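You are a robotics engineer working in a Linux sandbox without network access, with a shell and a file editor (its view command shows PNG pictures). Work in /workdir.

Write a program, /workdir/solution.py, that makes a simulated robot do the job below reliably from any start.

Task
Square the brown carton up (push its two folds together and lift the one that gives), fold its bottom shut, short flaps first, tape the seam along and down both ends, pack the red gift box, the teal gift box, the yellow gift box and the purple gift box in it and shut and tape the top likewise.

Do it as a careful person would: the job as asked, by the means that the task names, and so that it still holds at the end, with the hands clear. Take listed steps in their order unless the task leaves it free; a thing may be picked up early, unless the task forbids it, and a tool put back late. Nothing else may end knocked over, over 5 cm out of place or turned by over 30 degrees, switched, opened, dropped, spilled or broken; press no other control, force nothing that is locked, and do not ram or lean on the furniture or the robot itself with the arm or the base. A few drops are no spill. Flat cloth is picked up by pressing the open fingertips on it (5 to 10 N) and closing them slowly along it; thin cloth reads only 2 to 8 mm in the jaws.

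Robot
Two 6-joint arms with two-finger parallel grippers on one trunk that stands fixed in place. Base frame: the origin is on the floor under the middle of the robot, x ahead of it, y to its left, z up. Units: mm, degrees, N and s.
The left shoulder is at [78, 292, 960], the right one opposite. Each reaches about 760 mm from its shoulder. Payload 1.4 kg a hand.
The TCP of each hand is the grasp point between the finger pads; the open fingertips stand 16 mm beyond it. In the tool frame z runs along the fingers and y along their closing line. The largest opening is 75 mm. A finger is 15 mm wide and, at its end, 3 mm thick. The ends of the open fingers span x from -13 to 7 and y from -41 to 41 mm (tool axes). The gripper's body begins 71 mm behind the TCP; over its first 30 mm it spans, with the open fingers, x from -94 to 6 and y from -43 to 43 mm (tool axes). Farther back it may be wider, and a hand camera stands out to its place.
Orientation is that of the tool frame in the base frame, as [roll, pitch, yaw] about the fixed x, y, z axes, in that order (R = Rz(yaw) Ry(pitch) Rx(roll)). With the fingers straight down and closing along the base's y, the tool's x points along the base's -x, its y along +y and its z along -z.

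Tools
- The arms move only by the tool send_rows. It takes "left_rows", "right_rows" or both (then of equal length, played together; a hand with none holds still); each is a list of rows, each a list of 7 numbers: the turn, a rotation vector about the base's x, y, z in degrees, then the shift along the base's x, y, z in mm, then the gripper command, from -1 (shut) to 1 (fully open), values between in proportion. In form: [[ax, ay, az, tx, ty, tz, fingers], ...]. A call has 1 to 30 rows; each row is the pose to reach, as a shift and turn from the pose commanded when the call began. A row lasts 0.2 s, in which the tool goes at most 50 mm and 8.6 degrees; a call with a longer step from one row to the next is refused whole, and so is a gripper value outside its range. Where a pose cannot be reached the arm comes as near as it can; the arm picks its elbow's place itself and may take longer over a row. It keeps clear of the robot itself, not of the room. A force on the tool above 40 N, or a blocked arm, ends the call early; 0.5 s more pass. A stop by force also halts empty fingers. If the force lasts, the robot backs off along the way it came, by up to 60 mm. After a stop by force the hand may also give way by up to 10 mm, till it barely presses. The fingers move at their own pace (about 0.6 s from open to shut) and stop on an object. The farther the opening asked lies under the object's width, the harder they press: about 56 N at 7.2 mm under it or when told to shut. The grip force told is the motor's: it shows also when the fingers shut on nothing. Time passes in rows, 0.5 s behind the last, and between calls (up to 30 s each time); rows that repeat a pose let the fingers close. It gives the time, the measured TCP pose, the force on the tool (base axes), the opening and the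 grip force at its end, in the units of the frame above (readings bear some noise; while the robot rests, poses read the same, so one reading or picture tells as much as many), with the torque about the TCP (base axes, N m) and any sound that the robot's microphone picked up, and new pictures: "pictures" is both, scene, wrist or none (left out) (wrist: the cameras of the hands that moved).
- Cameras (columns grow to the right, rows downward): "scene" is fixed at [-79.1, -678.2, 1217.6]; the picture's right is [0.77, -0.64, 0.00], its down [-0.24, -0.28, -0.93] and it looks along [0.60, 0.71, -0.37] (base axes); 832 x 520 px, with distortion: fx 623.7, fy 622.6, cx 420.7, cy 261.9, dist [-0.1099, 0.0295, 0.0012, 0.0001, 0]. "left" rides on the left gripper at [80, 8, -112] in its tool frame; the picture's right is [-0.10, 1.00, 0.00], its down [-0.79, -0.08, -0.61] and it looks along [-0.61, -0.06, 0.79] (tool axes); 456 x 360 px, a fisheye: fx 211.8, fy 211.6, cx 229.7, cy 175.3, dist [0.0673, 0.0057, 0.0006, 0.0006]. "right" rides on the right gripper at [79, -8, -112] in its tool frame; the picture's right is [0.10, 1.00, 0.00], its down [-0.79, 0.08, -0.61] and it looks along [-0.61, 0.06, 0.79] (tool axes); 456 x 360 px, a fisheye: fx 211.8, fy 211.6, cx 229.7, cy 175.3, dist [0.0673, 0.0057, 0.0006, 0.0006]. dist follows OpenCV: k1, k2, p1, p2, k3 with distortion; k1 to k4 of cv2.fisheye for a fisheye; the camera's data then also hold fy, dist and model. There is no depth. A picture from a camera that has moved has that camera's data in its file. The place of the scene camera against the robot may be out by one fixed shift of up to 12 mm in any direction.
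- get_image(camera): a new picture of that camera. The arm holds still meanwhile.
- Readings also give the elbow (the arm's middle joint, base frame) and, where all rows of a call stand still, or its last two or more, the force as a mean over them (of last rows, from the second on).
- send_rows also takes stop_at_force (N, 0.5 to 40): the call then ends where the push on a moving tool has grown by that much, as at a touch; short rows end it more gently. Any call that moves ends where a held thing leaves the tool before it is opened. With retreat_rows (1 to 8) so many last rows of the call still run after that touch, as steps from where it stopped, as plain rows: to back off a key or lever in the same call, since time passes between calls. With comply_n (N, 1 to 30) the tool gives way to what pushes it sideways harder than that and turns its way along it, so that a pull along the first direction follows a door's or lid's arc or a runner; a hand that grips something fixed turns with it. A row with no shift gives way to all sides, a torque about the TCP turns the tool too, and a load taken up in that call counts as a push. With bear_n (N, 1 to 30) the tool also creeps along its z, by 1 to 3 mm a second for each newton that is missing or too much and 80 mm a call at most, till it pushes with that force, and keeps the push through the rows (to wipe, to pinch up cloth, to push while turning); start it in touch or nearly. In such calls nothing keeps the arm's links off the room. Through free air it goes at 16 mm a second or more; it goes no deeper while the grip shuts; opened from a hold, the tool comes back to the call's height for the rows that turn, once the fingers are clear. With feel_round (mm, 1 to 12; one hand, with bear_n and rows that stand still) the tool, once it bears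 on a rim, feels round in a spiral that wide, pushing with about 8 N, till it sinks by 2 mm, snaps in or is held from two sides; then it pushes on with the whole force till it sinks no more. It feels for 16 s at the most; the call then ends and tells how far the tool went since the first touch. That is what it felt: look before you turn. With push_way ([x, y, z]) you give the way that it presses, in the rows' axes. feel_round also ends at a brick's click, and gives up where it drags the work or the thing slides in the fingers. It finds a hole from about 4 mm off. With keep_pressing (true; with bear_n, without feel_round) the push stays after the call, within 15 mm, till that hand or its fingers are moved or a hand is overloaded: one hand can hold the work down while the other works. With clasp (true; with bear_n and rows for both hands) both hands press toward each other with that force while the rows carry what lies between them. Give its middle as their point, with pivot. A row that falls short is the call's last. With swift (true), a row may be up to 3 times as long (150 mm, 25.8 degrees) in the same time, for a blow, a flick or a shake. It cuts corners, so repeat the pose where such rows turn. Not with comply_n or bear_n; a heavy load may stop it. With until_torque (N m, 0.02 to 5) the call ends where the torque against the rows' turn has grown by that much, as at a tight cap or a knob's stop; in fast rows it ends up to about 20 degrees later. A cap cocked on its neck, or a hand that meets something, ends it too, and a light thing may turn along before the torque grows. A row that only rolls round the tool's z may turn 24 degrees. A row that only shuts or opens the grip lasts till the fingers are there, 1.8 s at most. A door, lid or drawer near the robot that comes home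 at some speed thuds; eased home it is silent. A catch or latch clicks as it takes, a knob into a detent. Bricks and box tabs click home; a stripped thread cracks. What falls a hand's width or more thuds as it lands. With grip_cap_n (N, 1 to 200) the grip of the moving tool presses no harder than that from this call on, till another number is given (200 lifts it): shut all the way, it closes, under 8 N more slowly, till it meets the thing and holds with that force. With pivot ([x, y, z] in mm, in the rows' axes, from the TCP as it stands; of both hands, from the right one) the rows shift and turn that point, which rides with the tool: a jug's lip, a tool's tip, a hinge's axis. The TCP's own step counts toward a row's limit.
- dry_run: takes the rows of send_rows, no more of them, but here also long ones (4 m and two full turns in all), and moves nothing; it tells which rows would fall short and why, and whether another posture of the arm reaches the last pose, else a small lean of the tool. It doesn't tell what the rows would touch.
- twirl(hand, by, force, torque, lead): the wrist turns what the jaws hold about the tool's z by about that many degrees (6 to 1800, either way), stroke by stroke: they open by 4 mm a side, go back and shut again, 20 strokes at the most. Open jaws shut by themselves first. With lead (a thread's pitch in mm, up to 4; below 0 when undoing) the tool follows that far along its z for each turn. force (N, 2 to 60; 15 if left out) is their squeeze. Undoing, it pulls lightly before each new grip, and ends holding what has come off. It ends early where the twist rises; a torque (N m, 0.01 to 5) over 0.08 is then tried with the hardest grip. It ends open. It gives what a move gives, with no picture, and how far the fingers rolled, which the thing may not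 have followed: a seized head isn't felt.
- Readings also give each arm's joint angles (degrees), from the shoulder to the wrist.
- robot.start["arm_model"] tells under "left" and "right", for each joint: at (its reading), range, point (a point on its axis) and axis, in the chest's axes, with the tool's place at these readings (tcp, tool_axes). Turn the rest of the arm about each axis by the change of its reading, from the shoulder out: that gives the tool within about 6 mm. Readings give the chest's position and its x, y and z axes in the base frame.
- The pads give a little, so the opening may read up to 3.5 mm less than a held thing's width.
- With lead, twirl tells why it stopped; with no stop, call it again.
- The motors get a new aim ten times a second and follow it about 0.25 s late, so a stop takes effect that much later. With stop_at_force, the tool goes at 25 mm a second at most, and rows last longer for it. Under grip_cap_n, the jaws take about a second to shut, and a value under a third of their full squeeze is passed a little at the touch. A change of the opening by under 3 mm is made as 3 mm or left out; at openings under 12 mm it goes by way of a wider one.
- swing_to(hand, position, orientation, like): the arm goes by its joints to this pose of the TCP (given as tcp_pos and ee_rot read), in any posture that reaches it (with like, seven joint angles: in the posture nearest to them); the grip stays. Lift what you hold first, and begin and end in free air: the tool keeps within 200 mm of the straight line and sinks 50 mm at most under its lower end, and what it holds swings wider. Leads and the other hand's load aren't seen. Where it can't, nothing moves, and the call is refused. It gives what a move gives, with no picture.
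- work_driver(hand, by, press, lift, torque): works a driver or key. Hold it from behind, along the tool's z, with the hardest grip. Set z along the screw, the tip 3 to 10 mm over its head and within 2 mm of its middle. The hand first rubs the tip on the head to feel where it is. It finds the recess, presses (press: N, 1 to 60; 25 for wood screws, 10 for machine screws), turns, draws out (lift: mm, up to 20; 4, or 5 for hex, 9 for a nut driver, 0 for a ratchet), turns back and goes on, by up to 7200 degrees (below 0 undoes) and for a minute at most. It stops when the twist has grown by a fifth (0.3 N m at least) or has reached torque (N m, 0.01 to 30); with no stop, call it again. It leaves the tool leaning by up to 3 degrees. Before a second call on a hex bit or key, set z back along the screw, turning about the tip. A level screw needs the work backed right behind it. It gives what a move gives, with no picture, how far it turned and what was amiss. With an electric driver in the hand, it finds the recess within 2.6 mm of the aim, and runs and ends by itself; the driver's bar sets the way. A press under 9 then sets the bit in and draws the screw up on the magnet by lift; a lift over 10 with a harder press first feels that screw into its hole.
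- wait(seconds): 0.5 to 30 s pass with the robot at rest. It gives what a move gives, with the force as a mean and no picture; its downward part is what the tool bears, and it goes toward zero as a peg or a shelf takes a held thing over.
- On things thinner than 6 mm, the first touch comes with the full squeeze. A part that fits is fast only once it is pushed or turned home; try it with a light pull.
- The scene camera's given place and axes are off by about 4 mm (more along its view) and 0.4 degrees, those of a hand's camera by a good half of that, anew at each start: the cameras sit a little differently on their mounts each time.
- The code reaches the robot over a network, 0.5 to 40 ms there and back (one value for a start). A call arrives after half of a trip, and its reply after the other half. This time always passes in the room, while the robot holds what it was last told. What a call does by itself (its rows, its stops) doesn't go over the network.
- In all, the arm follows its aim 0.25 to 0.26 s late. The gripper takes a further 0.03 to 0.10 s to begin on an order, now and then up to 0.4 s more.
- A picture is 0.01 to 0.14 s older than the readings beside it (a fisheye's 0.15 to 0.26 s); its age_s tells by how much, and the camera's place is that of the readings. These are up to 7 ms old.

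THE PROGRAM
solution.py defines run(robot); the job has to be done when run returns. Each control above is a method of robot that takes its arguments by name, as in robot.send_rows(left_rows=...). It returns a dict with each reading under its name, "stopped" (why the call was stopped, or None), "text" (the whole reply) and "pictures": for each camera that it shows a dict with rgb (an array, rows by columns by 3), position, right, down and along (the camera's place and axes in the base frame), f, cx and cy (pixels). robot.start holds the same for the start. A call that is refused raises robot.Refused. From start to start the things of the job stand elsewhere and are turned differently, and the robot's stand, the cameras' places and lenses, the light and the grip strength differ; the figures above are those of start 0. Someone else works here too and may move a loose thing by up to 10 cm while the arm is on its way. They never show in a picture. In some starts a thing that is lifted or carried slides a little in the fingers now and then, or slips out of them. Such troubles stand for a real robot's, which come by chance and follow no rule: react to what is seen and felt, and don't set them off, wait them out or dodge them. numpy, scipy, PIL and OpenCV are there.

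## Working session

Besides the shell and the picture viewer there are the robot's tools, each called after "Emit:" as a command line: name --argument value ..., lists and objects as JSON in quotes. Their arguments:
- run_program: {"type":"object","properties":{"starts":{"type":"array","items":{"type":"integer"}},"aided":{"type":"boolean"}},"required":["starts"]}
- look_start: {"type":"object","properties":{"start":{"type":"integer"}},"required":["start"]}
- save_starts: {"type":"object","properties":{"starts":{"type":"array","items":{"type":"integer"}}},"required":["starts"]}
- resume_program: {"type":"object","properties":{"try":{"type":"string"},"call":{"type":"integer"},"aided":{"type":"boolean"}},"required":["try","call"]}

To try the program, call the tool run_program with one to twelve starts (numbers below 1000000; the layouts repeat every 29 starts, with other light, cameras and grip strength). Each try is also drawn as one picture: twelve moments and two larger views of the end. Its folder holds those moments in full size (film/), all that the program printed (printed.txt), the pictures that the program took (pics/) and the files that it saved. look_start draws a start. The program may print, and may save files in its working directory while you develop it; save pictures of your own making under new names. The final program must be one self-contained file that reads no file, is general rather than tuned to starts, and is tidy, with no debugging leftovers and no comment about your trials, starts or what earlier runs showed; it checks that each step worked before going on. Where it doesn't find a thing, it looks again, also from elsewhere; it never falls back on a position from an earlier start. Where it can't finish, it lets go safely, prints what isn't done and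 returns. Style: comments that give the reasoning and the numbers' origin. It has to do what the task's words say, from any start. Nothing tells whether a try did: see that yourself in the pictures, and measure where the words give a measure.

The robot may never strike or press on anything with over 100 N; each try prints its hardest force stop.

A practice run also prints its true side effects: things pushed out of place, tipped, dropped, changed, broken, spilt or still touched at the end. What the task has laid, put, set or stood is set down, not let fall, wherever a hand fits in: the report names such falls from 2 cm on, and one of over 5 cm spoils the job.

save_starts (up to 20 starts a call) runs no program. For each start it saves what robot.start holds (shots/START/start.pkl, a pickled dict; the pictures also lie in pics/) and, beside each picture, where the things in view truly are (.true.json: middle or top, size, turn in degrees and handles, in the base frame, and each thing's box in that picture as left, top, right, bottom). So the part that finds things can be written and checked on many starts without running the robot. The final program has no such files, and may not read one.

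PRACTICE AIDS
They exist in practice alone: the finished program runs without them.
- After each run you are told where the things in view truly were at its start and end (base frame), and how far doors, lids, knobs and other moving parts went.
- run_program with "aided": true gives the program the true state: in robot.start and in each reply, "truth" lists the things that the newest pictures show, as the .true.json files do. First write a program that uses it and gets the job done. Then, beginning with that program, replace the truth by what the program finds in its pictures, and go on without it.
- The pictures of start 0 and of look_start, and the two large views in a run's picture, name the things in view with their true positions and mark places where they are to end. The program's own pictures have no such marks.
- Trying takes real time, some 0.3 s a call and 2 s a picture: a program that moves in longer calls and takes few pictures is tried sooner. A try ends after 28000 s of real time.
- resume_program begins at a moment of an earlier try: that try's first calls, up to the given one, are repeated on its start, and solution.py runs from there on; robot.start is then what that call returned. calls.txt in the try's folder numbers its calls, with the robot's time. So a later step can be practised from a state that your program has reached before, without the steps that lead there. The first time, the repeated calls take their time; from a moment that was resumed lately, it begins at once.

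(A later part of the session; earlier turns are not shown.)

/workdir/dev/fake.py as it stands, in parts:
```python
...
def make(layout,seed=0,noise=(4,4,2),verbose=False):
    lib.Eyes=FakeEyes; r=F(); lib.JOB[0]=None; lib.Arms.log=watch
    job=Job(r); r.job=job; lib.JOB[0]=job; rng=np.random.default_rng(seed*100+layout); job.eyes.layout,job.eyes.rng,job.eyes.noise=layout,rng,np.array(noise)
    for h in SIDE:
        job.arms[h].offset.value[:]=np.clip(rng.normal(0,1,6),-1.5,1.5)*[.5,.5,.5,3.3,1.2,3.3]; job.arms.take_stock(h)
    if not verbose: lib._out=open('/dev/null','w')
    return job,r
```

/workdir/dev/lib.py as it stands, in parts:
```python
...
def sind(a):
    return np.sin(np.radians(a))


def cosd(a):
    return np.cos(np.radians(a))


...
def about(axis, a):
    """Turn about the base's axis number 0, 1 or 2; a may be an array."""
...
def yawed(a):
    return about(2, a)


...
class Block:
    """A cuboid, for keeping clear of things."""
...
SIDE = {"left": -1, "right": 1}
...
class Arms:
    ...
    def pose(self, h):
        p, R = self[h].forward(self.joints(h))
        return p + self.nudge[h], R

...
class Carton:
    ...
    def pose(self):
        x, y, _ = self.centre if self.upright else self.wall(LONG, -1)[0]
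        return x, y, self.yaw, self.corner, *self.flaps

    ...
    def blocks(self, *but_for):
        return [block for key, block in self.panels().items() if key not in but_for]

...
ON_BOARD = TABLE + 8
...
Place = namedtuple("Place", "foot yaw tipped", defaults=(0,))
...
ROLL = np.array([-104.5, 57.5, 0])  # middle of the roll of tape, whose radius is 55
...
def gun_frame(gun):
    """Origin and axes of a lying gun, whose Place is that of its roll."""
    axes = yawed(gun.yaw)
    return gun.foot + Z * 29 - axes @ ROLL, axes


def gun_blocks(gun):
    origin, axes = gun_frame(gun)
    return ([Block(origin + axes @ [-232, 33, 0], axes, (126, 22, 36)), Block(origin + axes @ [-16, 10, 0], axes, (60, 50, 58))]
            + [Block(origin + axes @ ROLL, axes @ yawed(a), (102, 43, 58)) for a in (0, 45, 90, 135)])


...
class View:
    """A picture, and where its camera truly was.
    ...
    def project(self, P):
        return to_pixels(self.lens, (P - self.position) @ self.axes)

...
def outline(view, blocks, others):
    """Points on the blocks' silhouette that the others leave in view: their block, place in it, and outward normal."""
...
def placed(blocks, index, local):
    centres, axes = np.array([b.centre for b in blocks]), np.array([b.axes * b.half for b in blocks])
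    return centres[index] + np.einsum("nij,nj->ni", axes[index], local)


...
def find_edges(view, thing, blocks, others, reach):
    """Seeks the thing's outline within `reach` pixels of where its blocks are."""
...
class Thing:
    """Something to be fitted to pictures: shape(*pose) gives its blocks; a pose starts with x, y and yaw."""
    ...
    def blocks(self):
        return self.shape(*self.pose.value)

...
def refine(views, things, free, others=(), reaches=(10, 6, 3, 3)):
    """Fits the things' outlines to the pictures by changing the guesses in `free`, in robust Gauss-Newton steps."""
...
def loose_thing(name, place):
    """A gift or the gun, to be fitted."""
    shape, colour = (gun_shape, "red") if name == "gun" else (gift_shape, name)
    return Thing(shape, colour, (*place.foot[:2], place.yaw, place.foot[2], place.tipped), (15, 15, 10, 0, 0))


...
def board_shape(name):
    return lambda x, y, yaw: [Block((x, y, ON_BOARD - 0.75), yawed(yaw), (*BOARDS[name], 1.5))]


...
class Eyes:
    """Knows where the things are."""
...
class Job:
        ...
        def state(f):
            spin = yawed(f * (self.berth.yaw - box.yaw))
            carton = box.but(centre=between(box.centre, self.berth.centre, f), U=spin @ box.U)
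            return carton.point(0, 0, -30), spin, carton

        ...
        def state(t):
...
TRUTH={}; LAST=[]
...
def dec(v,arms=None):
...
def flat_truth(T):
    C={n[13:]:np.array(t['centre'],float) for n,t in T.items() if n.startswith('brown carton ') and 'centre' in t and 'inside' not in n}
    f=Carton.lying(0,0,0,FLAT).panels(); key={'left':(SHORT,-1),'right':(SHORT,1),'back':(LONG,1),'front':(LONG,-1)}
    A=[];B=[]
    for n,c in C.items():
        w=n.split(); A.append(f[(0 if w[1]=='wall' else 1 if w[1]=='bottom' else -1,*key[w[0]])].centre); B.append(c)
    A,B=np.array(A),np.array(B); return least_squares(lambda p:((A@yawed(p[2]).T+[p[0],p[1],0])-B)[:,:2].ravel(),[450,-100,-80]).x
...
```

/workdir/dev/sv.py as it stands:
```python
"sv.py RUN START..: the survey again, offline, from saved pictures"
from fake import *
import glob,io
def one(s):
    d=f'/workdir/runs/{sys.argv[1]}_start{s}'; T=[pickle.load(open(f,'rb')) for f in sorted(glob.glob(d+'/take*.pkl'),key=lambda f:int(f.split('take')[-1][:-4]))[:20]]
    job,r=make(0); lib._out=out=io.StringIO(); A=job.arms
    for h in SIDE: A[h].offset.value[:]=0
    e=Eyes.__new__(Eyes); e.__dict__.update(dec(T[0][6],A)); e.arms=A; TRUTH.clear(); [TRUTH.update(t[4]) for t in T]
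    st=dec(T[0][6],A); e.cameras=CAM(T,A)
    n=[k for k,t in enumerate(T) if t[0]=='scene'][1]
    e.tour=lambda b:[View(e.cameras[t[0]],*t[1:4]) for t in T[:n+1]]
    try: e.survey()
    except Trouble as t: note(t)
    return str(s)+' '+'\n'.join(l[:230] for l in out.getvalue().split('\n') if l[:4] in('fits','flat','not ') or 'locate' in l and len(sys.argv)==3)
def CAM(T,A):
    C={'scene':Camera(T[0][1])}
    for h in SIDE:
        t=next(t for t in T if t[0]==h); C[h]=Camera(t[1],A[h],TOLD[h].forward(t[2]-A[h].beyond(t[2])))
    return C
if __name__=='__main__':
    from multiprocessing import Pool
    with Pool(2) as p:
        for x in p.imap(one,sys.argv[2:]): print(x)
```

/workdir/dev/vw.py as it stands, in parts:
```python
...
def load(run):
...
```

```bash
cd /workdir; cat > dev/t27.py <<'E'
from fake import *
import glob
out=[]
for d in sorted(glob.glob('/workdir/runs/0[789]*_start*')):
    f=d+'/state.pkl'
    if not os.path.exists(f): continue
    try: e=pickle.load(open(f,'rb'))[1]; out.append((int(d.split('start')[1]),[int(np.mean(e['cameras'][k][2]['table'])) for k in ('scene','left','right')]))
    except Exception as x: pass
print(' '.join(f'{s}:{a}/{b}/{c}' for s,(a,b,c) in sorted(dict(out).items())))
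E
cd dev; python3 t27.py; ls ../shots | tr '\n' ' '; grep -n "close\|TROUBLE\|FOUND\|check gun" ../runs/090_start156/say.txt | tail -32 | cut -c1-150; grep -n "close\|TROUBLE\|FOUND" ../runs/090_start157/say.txt | cut -c1-150
```

```text
34:118/127/148 58:143/141/140 59:147/146/168 60:155/157/157 61:151/156/142 64:161/124/149 65:145/129/139 66:146/154/162 67:138/171/135 68:131/157/162 69:136/149/142 70:148/171/146 71:162/166/157 77:155/142/159 79:137/177/153 85:132/145/151 88:148/154/154 89:167/171/158 99:174/153/153 116:162/147/151 120:149/150/135 123:171/167/151 127:146/157/139 128:165/145/150 130:137/149/131 131:185/154/166 133:148/141/161 134:153/152/148 135:152/173/154 137:154/159/144 138:137/132/153 143:140/172/137 145:138/156/163 146:156/160/161 148:155/155/140 151:135/161/158 156:158/148/160 157:137/121/120 162:145/159/162 163:167/174/157 167:150/129/135 169:95/151/157 172:152/162/161
0 1 10 11 12 13 14 15 16 17 18 19 2 20 21 22 23 24 25 26 27 28 3 4 5 6 7 8 9 110:check gun [ 2.5 -1.  -1.2  0.   0. ] 40 74
154:check gun [ 2.7  4.3 -0.2  0.   0. ] 49 82
192:check gun [-1.4 -0.3 -0.5  0.   0. ] 37 47
195:FOUND gun [ 644.3 -541.2    8.4  748.     0. ] 41 53
232:check gun [-0.3 -0.3 -0.1  0.   0. ] 43 58
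282:check gun [-0.5 -0.3 -0.   0.   0. ] 41 58
320:check gun [-0.6 -0.4 -0.   0.   0. ] 40 55
323:FOUND gun [ 643.7 -541.5    8.4  748.     0. ] 41 56
360:check gun [ 0.2  0.1 -0.1  0.   0. ] 41 62
366:close gun [-15.3 -12.3 -13.2   0.    0. ] 35 17 48
367:TROUBLE not where it was: gun
383:check gun [-0.1  0.  -0.1  0.   0. ] 41 63
386:FOUND gun [ 643.8 -541.5    8.4  748.     0. ] 41 63
392:close gun [-16.8 -13.7  -8.3   0.    0. ] 40 19 47
393:TROUBLE not where it was: gun
409:check gun [ 0.2  0.  -0.   0.   0. ] 41 62
412:FOUND gun [ 643.6 -541.7    8.3  748.     0. ] 45 68
418:close gun [-14.7 -12.5  -8.3   0.    0. ] 36 17 47
419:TROUBLE not where it was: gun
435:check gun [0.3 0.3 0.  0.  0. ] 42 65
438:FOUND gun [ 643.7 -541.5    8.3  748.     0. ] 41 63
444:close gun [-15.  -12.8   0.6   0.    0. ] 53 25 47
445:TROUBLE not where it was: gun
461:check gun [ 0.1 -0.   0.   0.   0. ] 42 63
464:FOUND gun [ 643.9 -541.5    8.4  748.     0. ] 39 59
498:check gun [ 0.  -0.1  0.   0.   0. ] 34 172
501:FOUND gun [ 642.7 -542.4    7.9  748.     0. ] 34 170
413:close gun [-0.2  2.2 -0.9  0.   0. ] 33 18 54
414:TROUBLE not where it was: gun
433:FOUND gun [ 531.4 -509.7    1.7  748.     0. ] 68 91
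439:close gun [-0.1 -1.2  0.   0.   0. ] 89 50 56
442:close gun [1.9 0.1 0.2 0.  0. ] 63 33 52
464:close gun [ 2.1 -3.2 -0.7  0.   0. ] 97 59 61
468:close gun [ 0.4 -0.1  0.1  0.   0. ] 82 45 55
646:FOUND teal [435.8  12.2  69.8 748.    0. ] 34 10
689:close red [-1.3 -0.4  0.1  0.   0. ] 95 40 42
693:close red [-1.   1.1 -0.1  0.   0. ] 100 42 42
729:close teal [-0.1 -3.6  0.2  0.   0. ] 98 41 42
732:close teal [-5.1 -2.4  1.2  0.   0. ] 12 5 42
733:TROUBLE not where it was: teal
750:FOUND teal [440.   38.8  62.5 748.   90. ] 78 38
761:close teal [ 0.1 -6.3 -9.2  0.   0. ] 52 22 42
763:TROUBLE something is in the right hand's way
786:close teal [ 5.2 -0.1 -8.2  0.   0. ] 57 24 42
788:TROUBLE something is in the right hand's way
811:close teal [ 9.4  3.3 -7.4  0.   0. ] 55 23 42
815:close teal [13.6  5.4 -0.8  0.   0. ] 40 17 42
821:TROUBLE a grip has missed
845:close teal [ 0.2  1.3 -0.3  0.   0. ] 15 6 41
846:TROUBLE not where it was: teal
863:FOUND teal [431.7  15.9 176.4 748.    0. ] 51 30
```

```bash
cd /workdir; grep -A3 "^left \[" runs/090_start156/say.txt | cut -c1-330; grep "^flat" runs/090_start156/say.txt | cut -c1-400; grep -A4 "^left \[" runs/090_start157/say.txt | cut -c1-400;  grep "^flat" runs/090_start157/say.txt | cut -c1-400; ls runs/090_start156/close* runs/090_start157/close*; python3 - <<'E'
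import cv2,numpy as np,glob
f=sorted(glob.glob('/workdir/runs/090_start156/close*'))[:1]+sorted(glob.glob('/workdir/runs/090_start157/close*'))
f=[f[0],f[1],f[2],f[8],f[9],f[10]]; print(f)
I=[cv2.resize(cv2.imread(x),(560,442)) for x in f]; cv2.imwrite('/workdir/dev/z.png',np.vstack([np.hstack(I[:3]),np.hstack(I[3:])]))
E
```

```text
left [-0.6  0.2  0.1  0.3 -2.1 -3.6] [-0.1 -0.1 -4.  -0.1 -1.1] [-0.3 -0.1 -0.  -2.9  0.1  0.4]
right [ 0.2  0.3 -0.3  1.3  0.6 -2.3] [ 0.5  1.3 -3.2  0.  -0.9] [-0.4  0.2  0.1 -2.5  1.6  0.8]
scene [-0.5  0.1  0.1 -0.2 -1.1  7.5] edge 346.0 strays [0 0 0 0 0 0 1 1 0 0 0 1 1 0 2 1 1 0 0]
fits 93 {'red': 78, 'teal': 63, 'yellow': 67, 'purple': 70, 'gun': 57, 'tape': 90, 'gift': 94, 'card': 89} card [ 779.9 -172.5   -8.5]
flat [-1.8 -0.7  0.1] red [-1.7 -0.1 -0.2] teal [-1.4  0.3  0.1] yellow [-1.6  0.1 -0.3] purple [-1.5  0.5  0.4] gun [-0.5 -1.1 -0.4] tape [-1.7 -1.4  0.1] gift [-1.1 -0.6  0. ]
left [ 0.1 -0.1  0.2  7.   1.7 -0.9] [-0.4 -4.9 -7.7  0.6 -0.8] [-0.3  0.1  0.1 -1.9 -0.3  3. ]
right [ 0.3  0.1  0.1 -0.6  0.6 -0.4] [ 2.4  2.4 -3.   0.  -1.2] [-0.1  0.1  0.1 -1.7 -0.5  1.7]
scene [ 0.1  0.  -0.1 -2.3  6.4 -3.8] edge 250.0 strays [0 1 1 2 1 0 1 2 1 2 0 0 0 1 1 0 1 1 0]
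fits 89 {'red': 82, 'teal': 60, 'yellow': 74, 'purple': 67, 'gun': 59, 'tape': 97, 'gift': 93, 'card': 69} card [ 727.9 -285.5   -8.1]
flat [ 1.9  2.4 -0. ] red [1.6 3.2 0.3] teal [ 1.7  3.5 -0.1] yellow [ 1.4  2.8 -0.3] purple [1.7 3.5 0.3] gun [ 2.2  4.1 -0.2] tape [1.3 3.3 0. ] gift [1.8 3.1 0.1]
flat [ 1.9  2.4 -0. ] red [1.6 3.2 0.3] teal [ 1.7  3.5 -0.1] yellow [ 1.4  2.8 -0.3] purple [1.7 3.5 0.3] gun [ 2.2  4.1 -0.2] tape [1.3 3.3 0. ] gift [1.8 3.1 0.1]
runs/090_start156/close197.jpg
runs/090_start156/close211.jpg
runs/090_start156/close225.jpg
runs/090_start156/close239.jpg
runs/090_start157/close229.jpg
runs/090_start157/close243.jpg
runs/090_start157/close246.jpg
runs/090_start157/close259.jpg
runs/090_start157/close263.jpg
runs/090_start157/close398.jpg
runs/090_start157/close402.jpg
runs/090_start157/close425.jpg
runs/090_start157/close428.jpg
runs/090_start157/close442.jpg
runs/090_start157/close457.jpg
runs/090_start157/close472.jpg
runs/090_start157/close476.jpg
runs/090_start157/close495.jpg
['/workdir/runs/090_start156/close197.jpg', '/workdir/runs/090_start157/close229.jpg', '/workdir/runs/090_start157/close243.jpg', '/workdir/runs/090_start157/close425.jpg', '/workdir/runs/090_start157/close428.jpg', '/workdir/runs/090_start157/close442.jpg']
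```

View /workdir/dev/z.png

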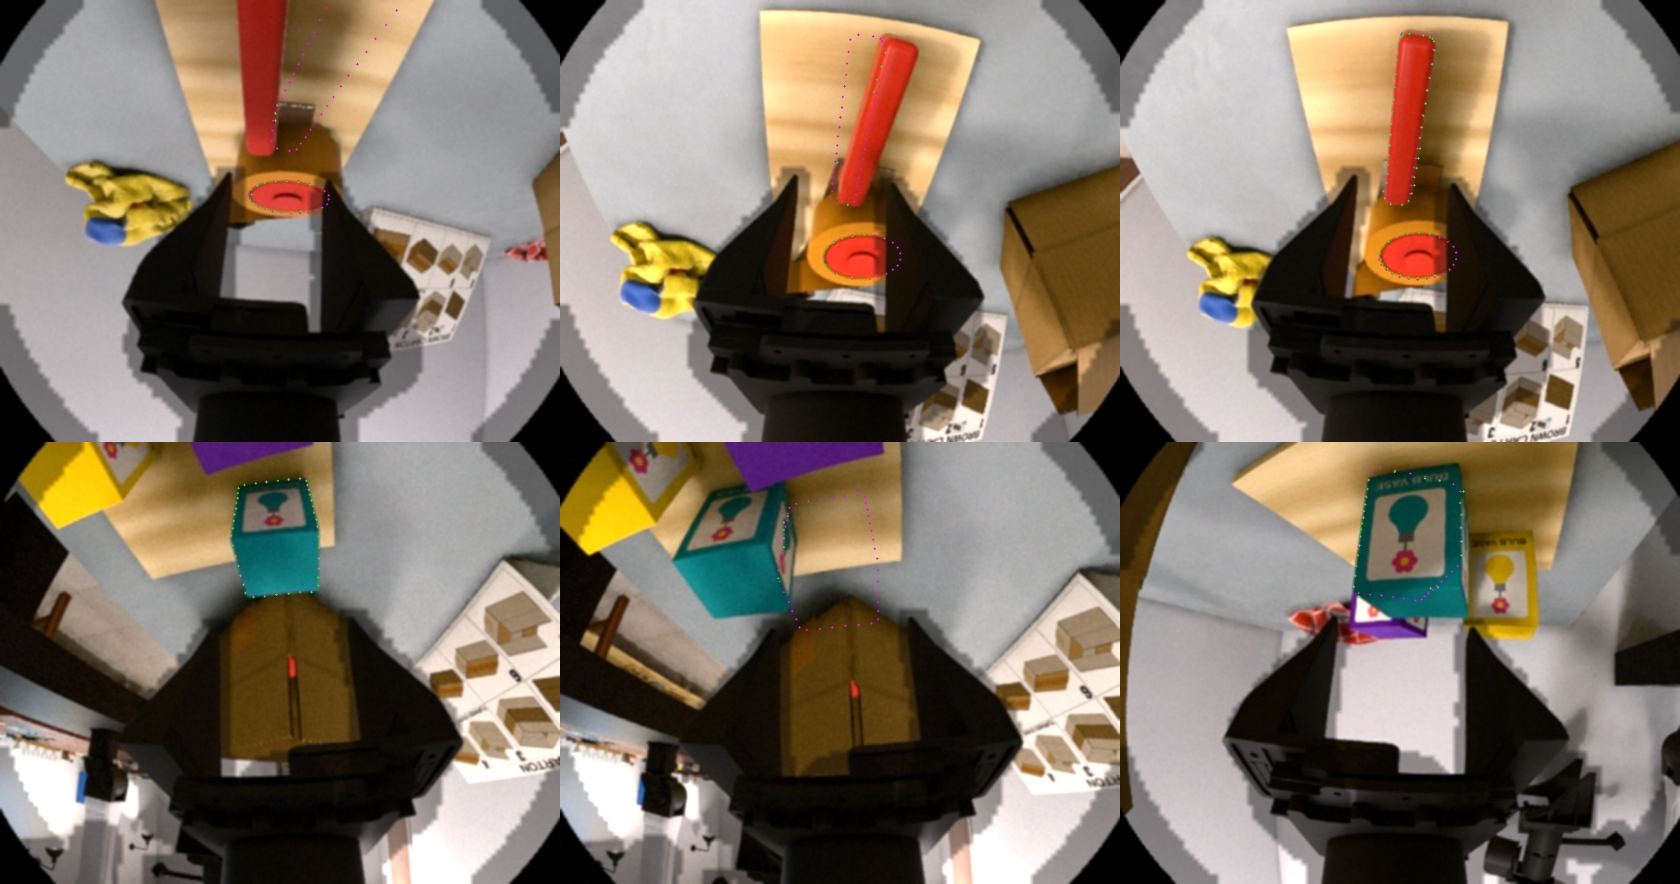

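```bash
cd /workdir; sed -n 738,752p runs/090_start157/say.txt | cut -c1-150; grep -n "check gun\|FOUND gun" runs/090_start157/say.txt | head -12 | cut -c1-120;  for s in 145 146 151 162 163 172 148 169; do echo -n "$s: "; grep "check gun" runs/090_start$s/say.txt | awk '{printf "%s/%s ", $(NF-1),$NF}' | cut -c1-130; echo; done; cat > dev/lk.py <<'E'
"lk.py: helpers to replay looks offline"
from fake import *
import glob,io
from sv import CAM
def takes(run,s): return {int(f.split('take')[-1][:-4]):f for f in glob.glob(f'/workdir/runs/{run}_start{s}/take*.pkl')}
def eyes_at(run,s,calls):
    "Eyes as they were at the last of these calls, and the views"
    F_=takes(run,s); T=[pickle.load(open(F_[c],'rb')) for c in calls]; job,r=make(0); A=job.arms
    a,e,j,_,_,m=pickle.load(open(f'/workdir/runs/{run}_start{s}/state.pkl','rb'))
    for h in SIDE: A[h].offset.value[:],A[h].mounting.value[:]=m[h]
    E=Eyes.__new__(Eyes); E.__dict__.update(dec(e,A)); E.__dict__.update(dec(T[0][6],A)); E.arms=A; TRUTH.clear(); TRUTH.update(T[-1][4])
    return E,[View(E.cameras[t[0]],*t[1:4]) for t in T],dec(T[0][5])
def show(V,things,k=3,size=110,name='/workdir/dev/z.png',cols=4,others=()):
    ims=[]
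    for t in things:
      for v in V:
        b=t.blocks(); c=v.project(np.mean([x.centre for x in b],0)[None])[0]; im=np.clip(v.image*165*(.6+.4*v.usable[...,None]),0,255).astype(np.uint8)
        M=np.array([[k,0,(size/2-c[0])*k],[0,k,(size/2-c[1])*k]]); im=cv2.warpAffine(im,M,(size*k,size*k),flags=cv2.INTER_CUBIC)
        e=find_edges(v,t,b,others,3); i,l,_,_=outline(v,b,others); P=lambda u:tuple((u@M[:,:2].T+M[:,2]).round().astype(int))
        if len(i):
            for u in v.project(placed(b,i,l)): cv2.circle(im,P(u),1,(255,0,255),-1)
            for u in e.found: cv2.circle(im,P(u),1,(0,255,0),-1)
        ims.append(im)
    while len(ims)%cols: ims.append(ims[0]*0)
    cv2.imwrite(name,np.vstack([np.hstack(ims[j:j+cols]) for j in range(0,len(ims),cols)])[...,::-1])
    return ims
def true_place(name):
    T=TRUTH['red tape gun' if name=='gun' else name+' gift box']; p=np.array(T['centre'],float)+(name=='gun')*yawed(T['yaw'])@[36.5,7.5,0]; return Place(np.array([*p[:2],ON_BOARD]),T['yaw'])
E
cd dev; python3 - <<'E'
from lk import *
ims=[]
for s in 156,157:
    C=sorted(takes('090',s)); c=[x for x in C if x>120][:12]; n=[pickle.load(open(takes('090',s)[x],'rb'))[0] for x in c]; k=n.index('scene'); 
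    E,V,box=eyes_at('090',s,c[k:k+3]); print(c[k:k+3],E.places['gun'],true_place('gun'))
    ims.append(np.hstack(show(V,[loose_thing('gun',true_place('gun'))],3,170,cols=3)))
cv2.imwrite('z.png',np.vstack(ims)[...,::-1])
E
```

```text
435 860s  
travel {'left': (531, 37), 'right': (494, 54)}
436 864s l(-503,83,152) e(1,-2,1) F(0,0,-1) o75 r(-231,-119,151) e(0,-1,1) F(0,0,0) o75  
search brown [ 483.  -225.5  -53.4] 18.5
  locate brown [ 483.3 -225.4  -53.4   92.     0.2    1.3    1.1    2.1] 83 248
LOOK 83 [ 483.3 -225.4  -53.4   92.     0.2    1.3    1.1    2.1] up
   err [1.8 3.1 0.5] 0.3 corner 87.9 FBF=90 BBF=90
check teal [-0.6 -5.2  0.7  0.   0. ] 22 8
search teal [421.6  19.9  86. ] 10.8
  locate teal [423.   24.9  84.9 748.    0. ] 57 31
search teal [439.6  37.9  56. ] 9.1
  locate teal [440.   38.7  62.5 748.   90. ] 76 38
FOUND teal [440.   38.8  62.5 748.   90. ] 78 38
check yellow [-0.4  0.8  0.7  0.   0. ] 62 53
check purple [-0.4 -0.3  1.5  0.   0. ] 69 25
90:check gun [1.3 1.6 0.4 0.  0. ] 65 106
114:check gun [1.2 1.5 0.4 0.  0. ] 64 105
160:check gun [0.5 0.8 0.2 0.  0. ] 66 109
205:check gun [ 0.6  3.  -6.   0.   0. ] 46 59
243:check gun [ 0.1  2.4 -1.1  0.   0. ] 45 58
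282:check gun [ 0.3  2.5 -5.9  0.   0. ] 54 71
333:check gun [ 0.7  2.7 -0.   0.   0. ] 44 58
371:check gun [ 0.7  2.8 -2.8  0.   0. ] 48 62
407:check gun [ 0.7  2.7 -0.2  0.   0. ] 47 61
430:check gun [ 0.1  2.7 -0.9  0.   0. ] 44 58
433:FOUND gun [ 531.4 -509.7    1.7  748.     0. ] 68 91
460:check gun [ 0.6 -2.4 -0.3  0.   0. ] 67 87
145: 58/105 54/98 52/94 59/79 55/78 55/78 54/76 55/79 69/90 63/84 66/87 70/86 62/93 63/91 64/94 61/91 65/98 60/89 62/92 62/93 61/91 60/

146: 58/105 59/108 65/98 66/90 65/95 65/95 60/90 60/99 66/97 70/103 69/101 70/98 70/106 65/99 68/104 69/107 72/110 70/107 71/108 69/107

151: 66/114 67/117 70/97 66/95 66/94 64/95 67/106 69/111 70/111 71/112 49/76 69/115 69/116 69/115 66/111 68/113 68/114 70/117 69/115 64

162: 71/108 69/104 74/96 72/83 68/83 68/82 67/80 69/93 68/91 65/85 71/94 75/90 60/79 69/95 71/97 78/98 72/102 71/100 72/102 70/97 70/10

163: 72/121 67/112 73/96 81/95 74/94 72/92 73/94 69/91 79/111 76/107 75/105 76/99 84/112 87/116 88/118 89/119 89/119 86/115 87/118 64/3

172: 70/105 69/103 70/104 76/102 62/73 74/93 72/91 70/91 73/103 70/93 67/277 70/97 68/94 61/74 73/102 72/99 72/99 71/99 70/97 73/99 71/

148: 66/104 68/107 68/422 75/103 75/104 76/104 75/103 75/103 

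169: 73/94 74/93 71/350 78/92 79/93 79/94 79/93 79/93 

[126, 127, 128] Place(foot=array([ 644.3, -541.2,  748. ]), yaw=np.float64(8.383295456834771), tipped=np.float64(0.0)) Place(foot=array([ 633.9, -553.9,  748. ]), yaw=9.0, tipped=0)
[133, 134, 135] Place(foot=array([ 531.1, -512.8,  748. ]), yaw=np.float64(8.78886676906384), tipped=np.float64(0.0)) Place(foot=array([ 529.2, -514.2,  748. ]), yaw=2.0, tipped=0)
```

View /workdir/dev/z.png

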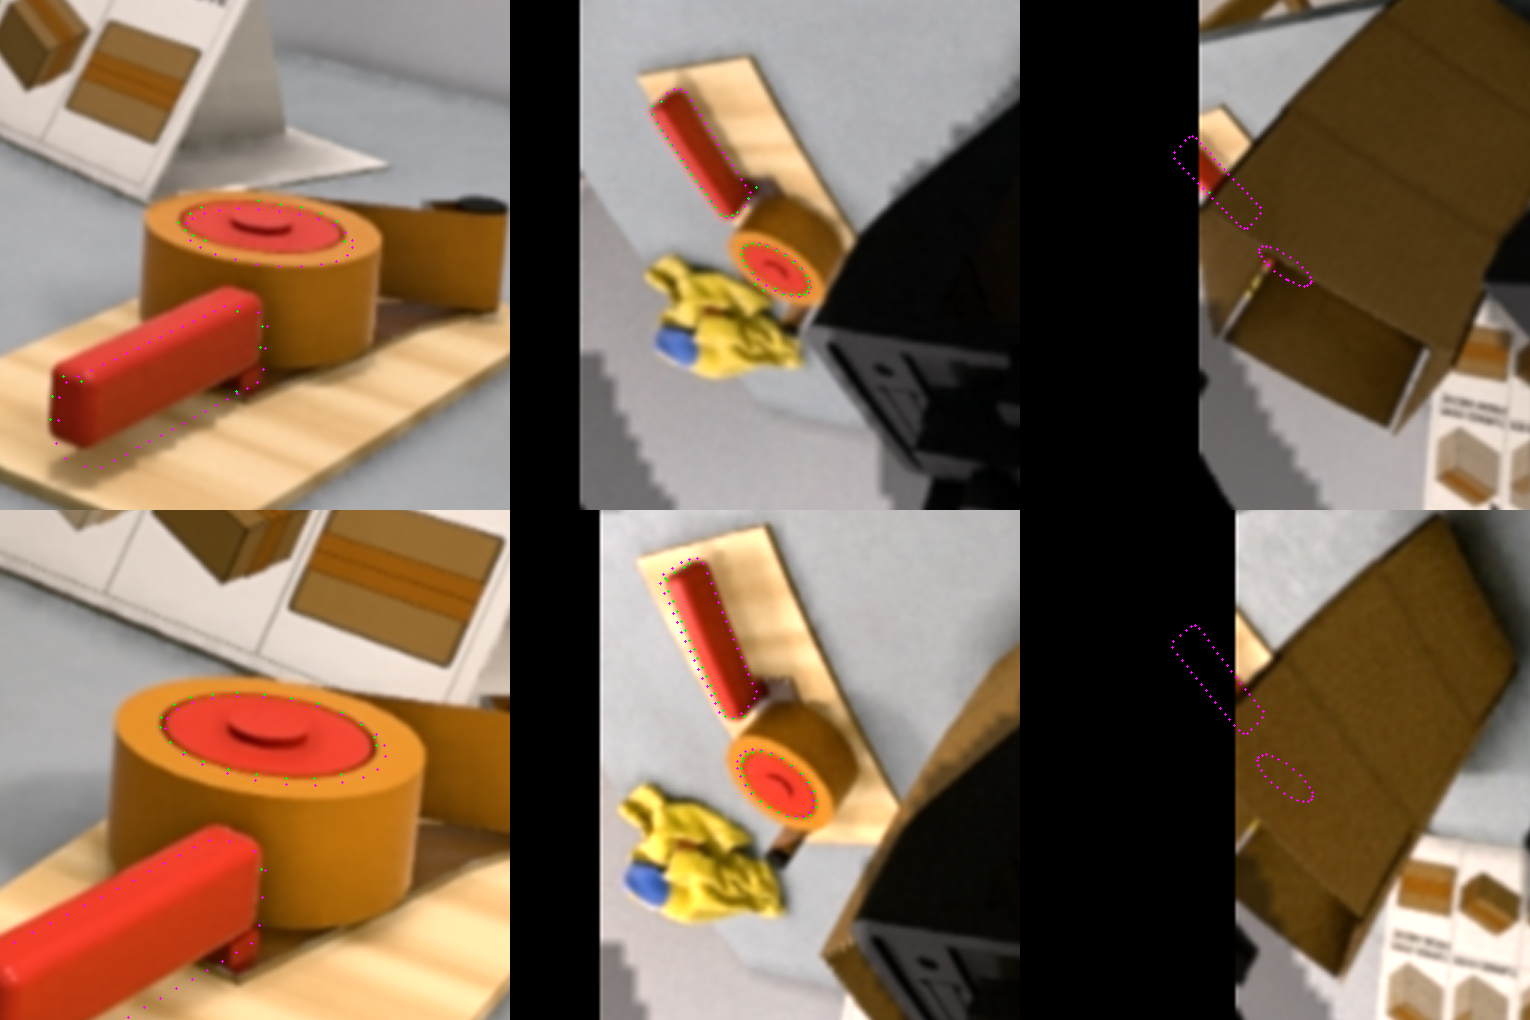

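```bash
cd /workdir/dev; cat > t28.py <<'E'
from lk import *
def shape(x,y,yaw,hx,hy,hz,L,W,H,pitch,hubz,hubr,hyaw,huby):
    origin,axes=gun_frame(Place(np.array([x,y,ON_BOARD]),yaw))
    hub=[Block(origin+axes@(ROLL+[0,huby,hubz]),axes@yawed(a),(hubr*2*cosd(15),hubr*2*sind(15),1)) for a in range(0,180,30)]
    return hub+[Block(origin+axes@[hx,hy,hz],axes@yawed(hyaw)@about(1,pitch),(L,W,H))]
def one(a):
    run,s=a; C=sorted(takes(run,s))[:19]; E,V,_=eyes_at(run,s,C)
    flat=Thing(flat_shape,'brown',flat_truth(TRUTH)); tb=TRUTH['tape board']; board=Thing(board_shape('tape'),'brown',(*tb['centre'][:2],tb['yaw']))
    g=true_place('gun'); refine(V,[flat,board],[flat.pose,board.pose]+[v.stray for v in V],gun_blocks(g),(6,4,3))
    d=board.pose.value-board.pose.mean
    t=Thing(shape,'red',(*(g.foot[:2]+d[:2]),g.yaw,-229,32,0,126,19,30,0,25,39,0,1.5),(.7,.7,.3,4,4,4,4,3,4,2,3,2,1,2)); refine(V,[t],[t.pose],(),(6,4,3,3,3))
    return s,t.pose.value[3:],int(100*t.fit),t.seen
if __name__=='__main__':
    from multiprocessing import Pool
    with Pool(2) as p: R=p.map(one,[('090',s) for s in (145,146,148,151,156,157,162,163,167,169,172)])
    for r in R: print(*r)
    print(np.median([r[1] for r in R],0))
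E
python3 t28.py
```

```text
145 [-228.8   28.1   -3.1  127.9   16.9   35.3    0.1   24.6   38.9    0.4   -2.3] 55 490
146 [-228.4   32.9   -1.3  126.5   19.1   29.9    0.1   24.5   38.8   -0.     1.9] 59 461
148 [-228.4   31.7   -3.6  126.6   19.7   34.4    0.    24.5   38.8   -0.1    0. ] 65 475
151 [-228.1   28.2   -0.9  127.5   19.3   27.2    0.1   24.2   39.1    0.2   -1.6] 70 517
156 [-228.5   27.1   -0.5  126.3   20.8   26.4    1.4   25.5   39.    -0.6   -4.1] 57 455
157 [-227.6   31.2   -0.2  127.2    8.7   17.3   -0.    24.2   39.1    0.     9.6] 50 312
162 [-228.7   32.9   -0.9  126.4   19.8   27.     0.4   24.9   39.     0.3    2.9] 70 472
163 [-229.    35.2   -1.8  125.9   20.2   27.4   -0.3   24.1   38.9   -0.1    3.7] 71 615
167 [-228.3   31.2   -3.5  127.2   19.    32.6    0.5   23.9   39.     0.1    0.8] 56 462
169 [-229.1   33.    -4.2  126.8   20.    35.6    0.1   24.5   38.7   -0.3    1.2] 63 375
172 [-228.7   31.9   -2.7  124.9   19.    31.8   -0.    25.5   38.7    0.1    0.1] 66 436
[-228.5   31.7   -1.8  126.6   19.3   29.9    0.1   24.5   38.9    0.     0.8]
```

```bash
cd /workdir; wc -l src/*; ls; ls dev
```

```text
   331 src/a_geometry.py
   288 src/b_motion.py
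   140 src/c_things.py
   301 src/d_vision.py
   285 src/e_eyes.py
   989 src/f_steps.py
  2334 total
dev
pics
runs
shots
solution.py
src
start0
__pycache__
all.py
all.txt
base.py
build.py
cal_13.pkl
cal_20.pkl
calfit.py
calfit2.py
col.py
crop.py
e1.py
ed.py
em.py
em2.py
em3.py
em4.py
end.py
exp.py
exp_main.py
exp_plate.py
exp_self.py
f.sh
fake.py
g.sh
gs.py
gs2.py
gs3.py
gs4.py
gunkin.py
harness.py
job.py
kin.py
l.sh
lay.py
layouts.pkl
layouts.py
lib.py
lk.py
m0.png
m1.png
m2.png
map.py
mont.py
obs_065_start18.pkl
obs_065_start20.pkl
obs_066_start4.pkl
ov.py
overlay.py
pic.py
pk.py
plan.py
prof.py
rig0.py
rig1.py
s.sh
snap
snap.py
some.py
some2.py
src_v1
src_v2
src_v3
src_v4
src_v5
src_v6
st
states
sv.py
t.sh
t1.py
t10.py
t11.py
t12.py
t13.py
t14.py
t15.py
t16.py
t17.py
t18.py
t19.py
t2.py
t20.py
t21.py
t22.py
t23.py
t24.py
t25.py
t26.py
t27.py
t28.py
t3.py
t4.py
t5.py
t6.py
t7.py
t8.py
t9.py
top.py
truecam.py
vw.py
w.py
wide.py
z.png
```

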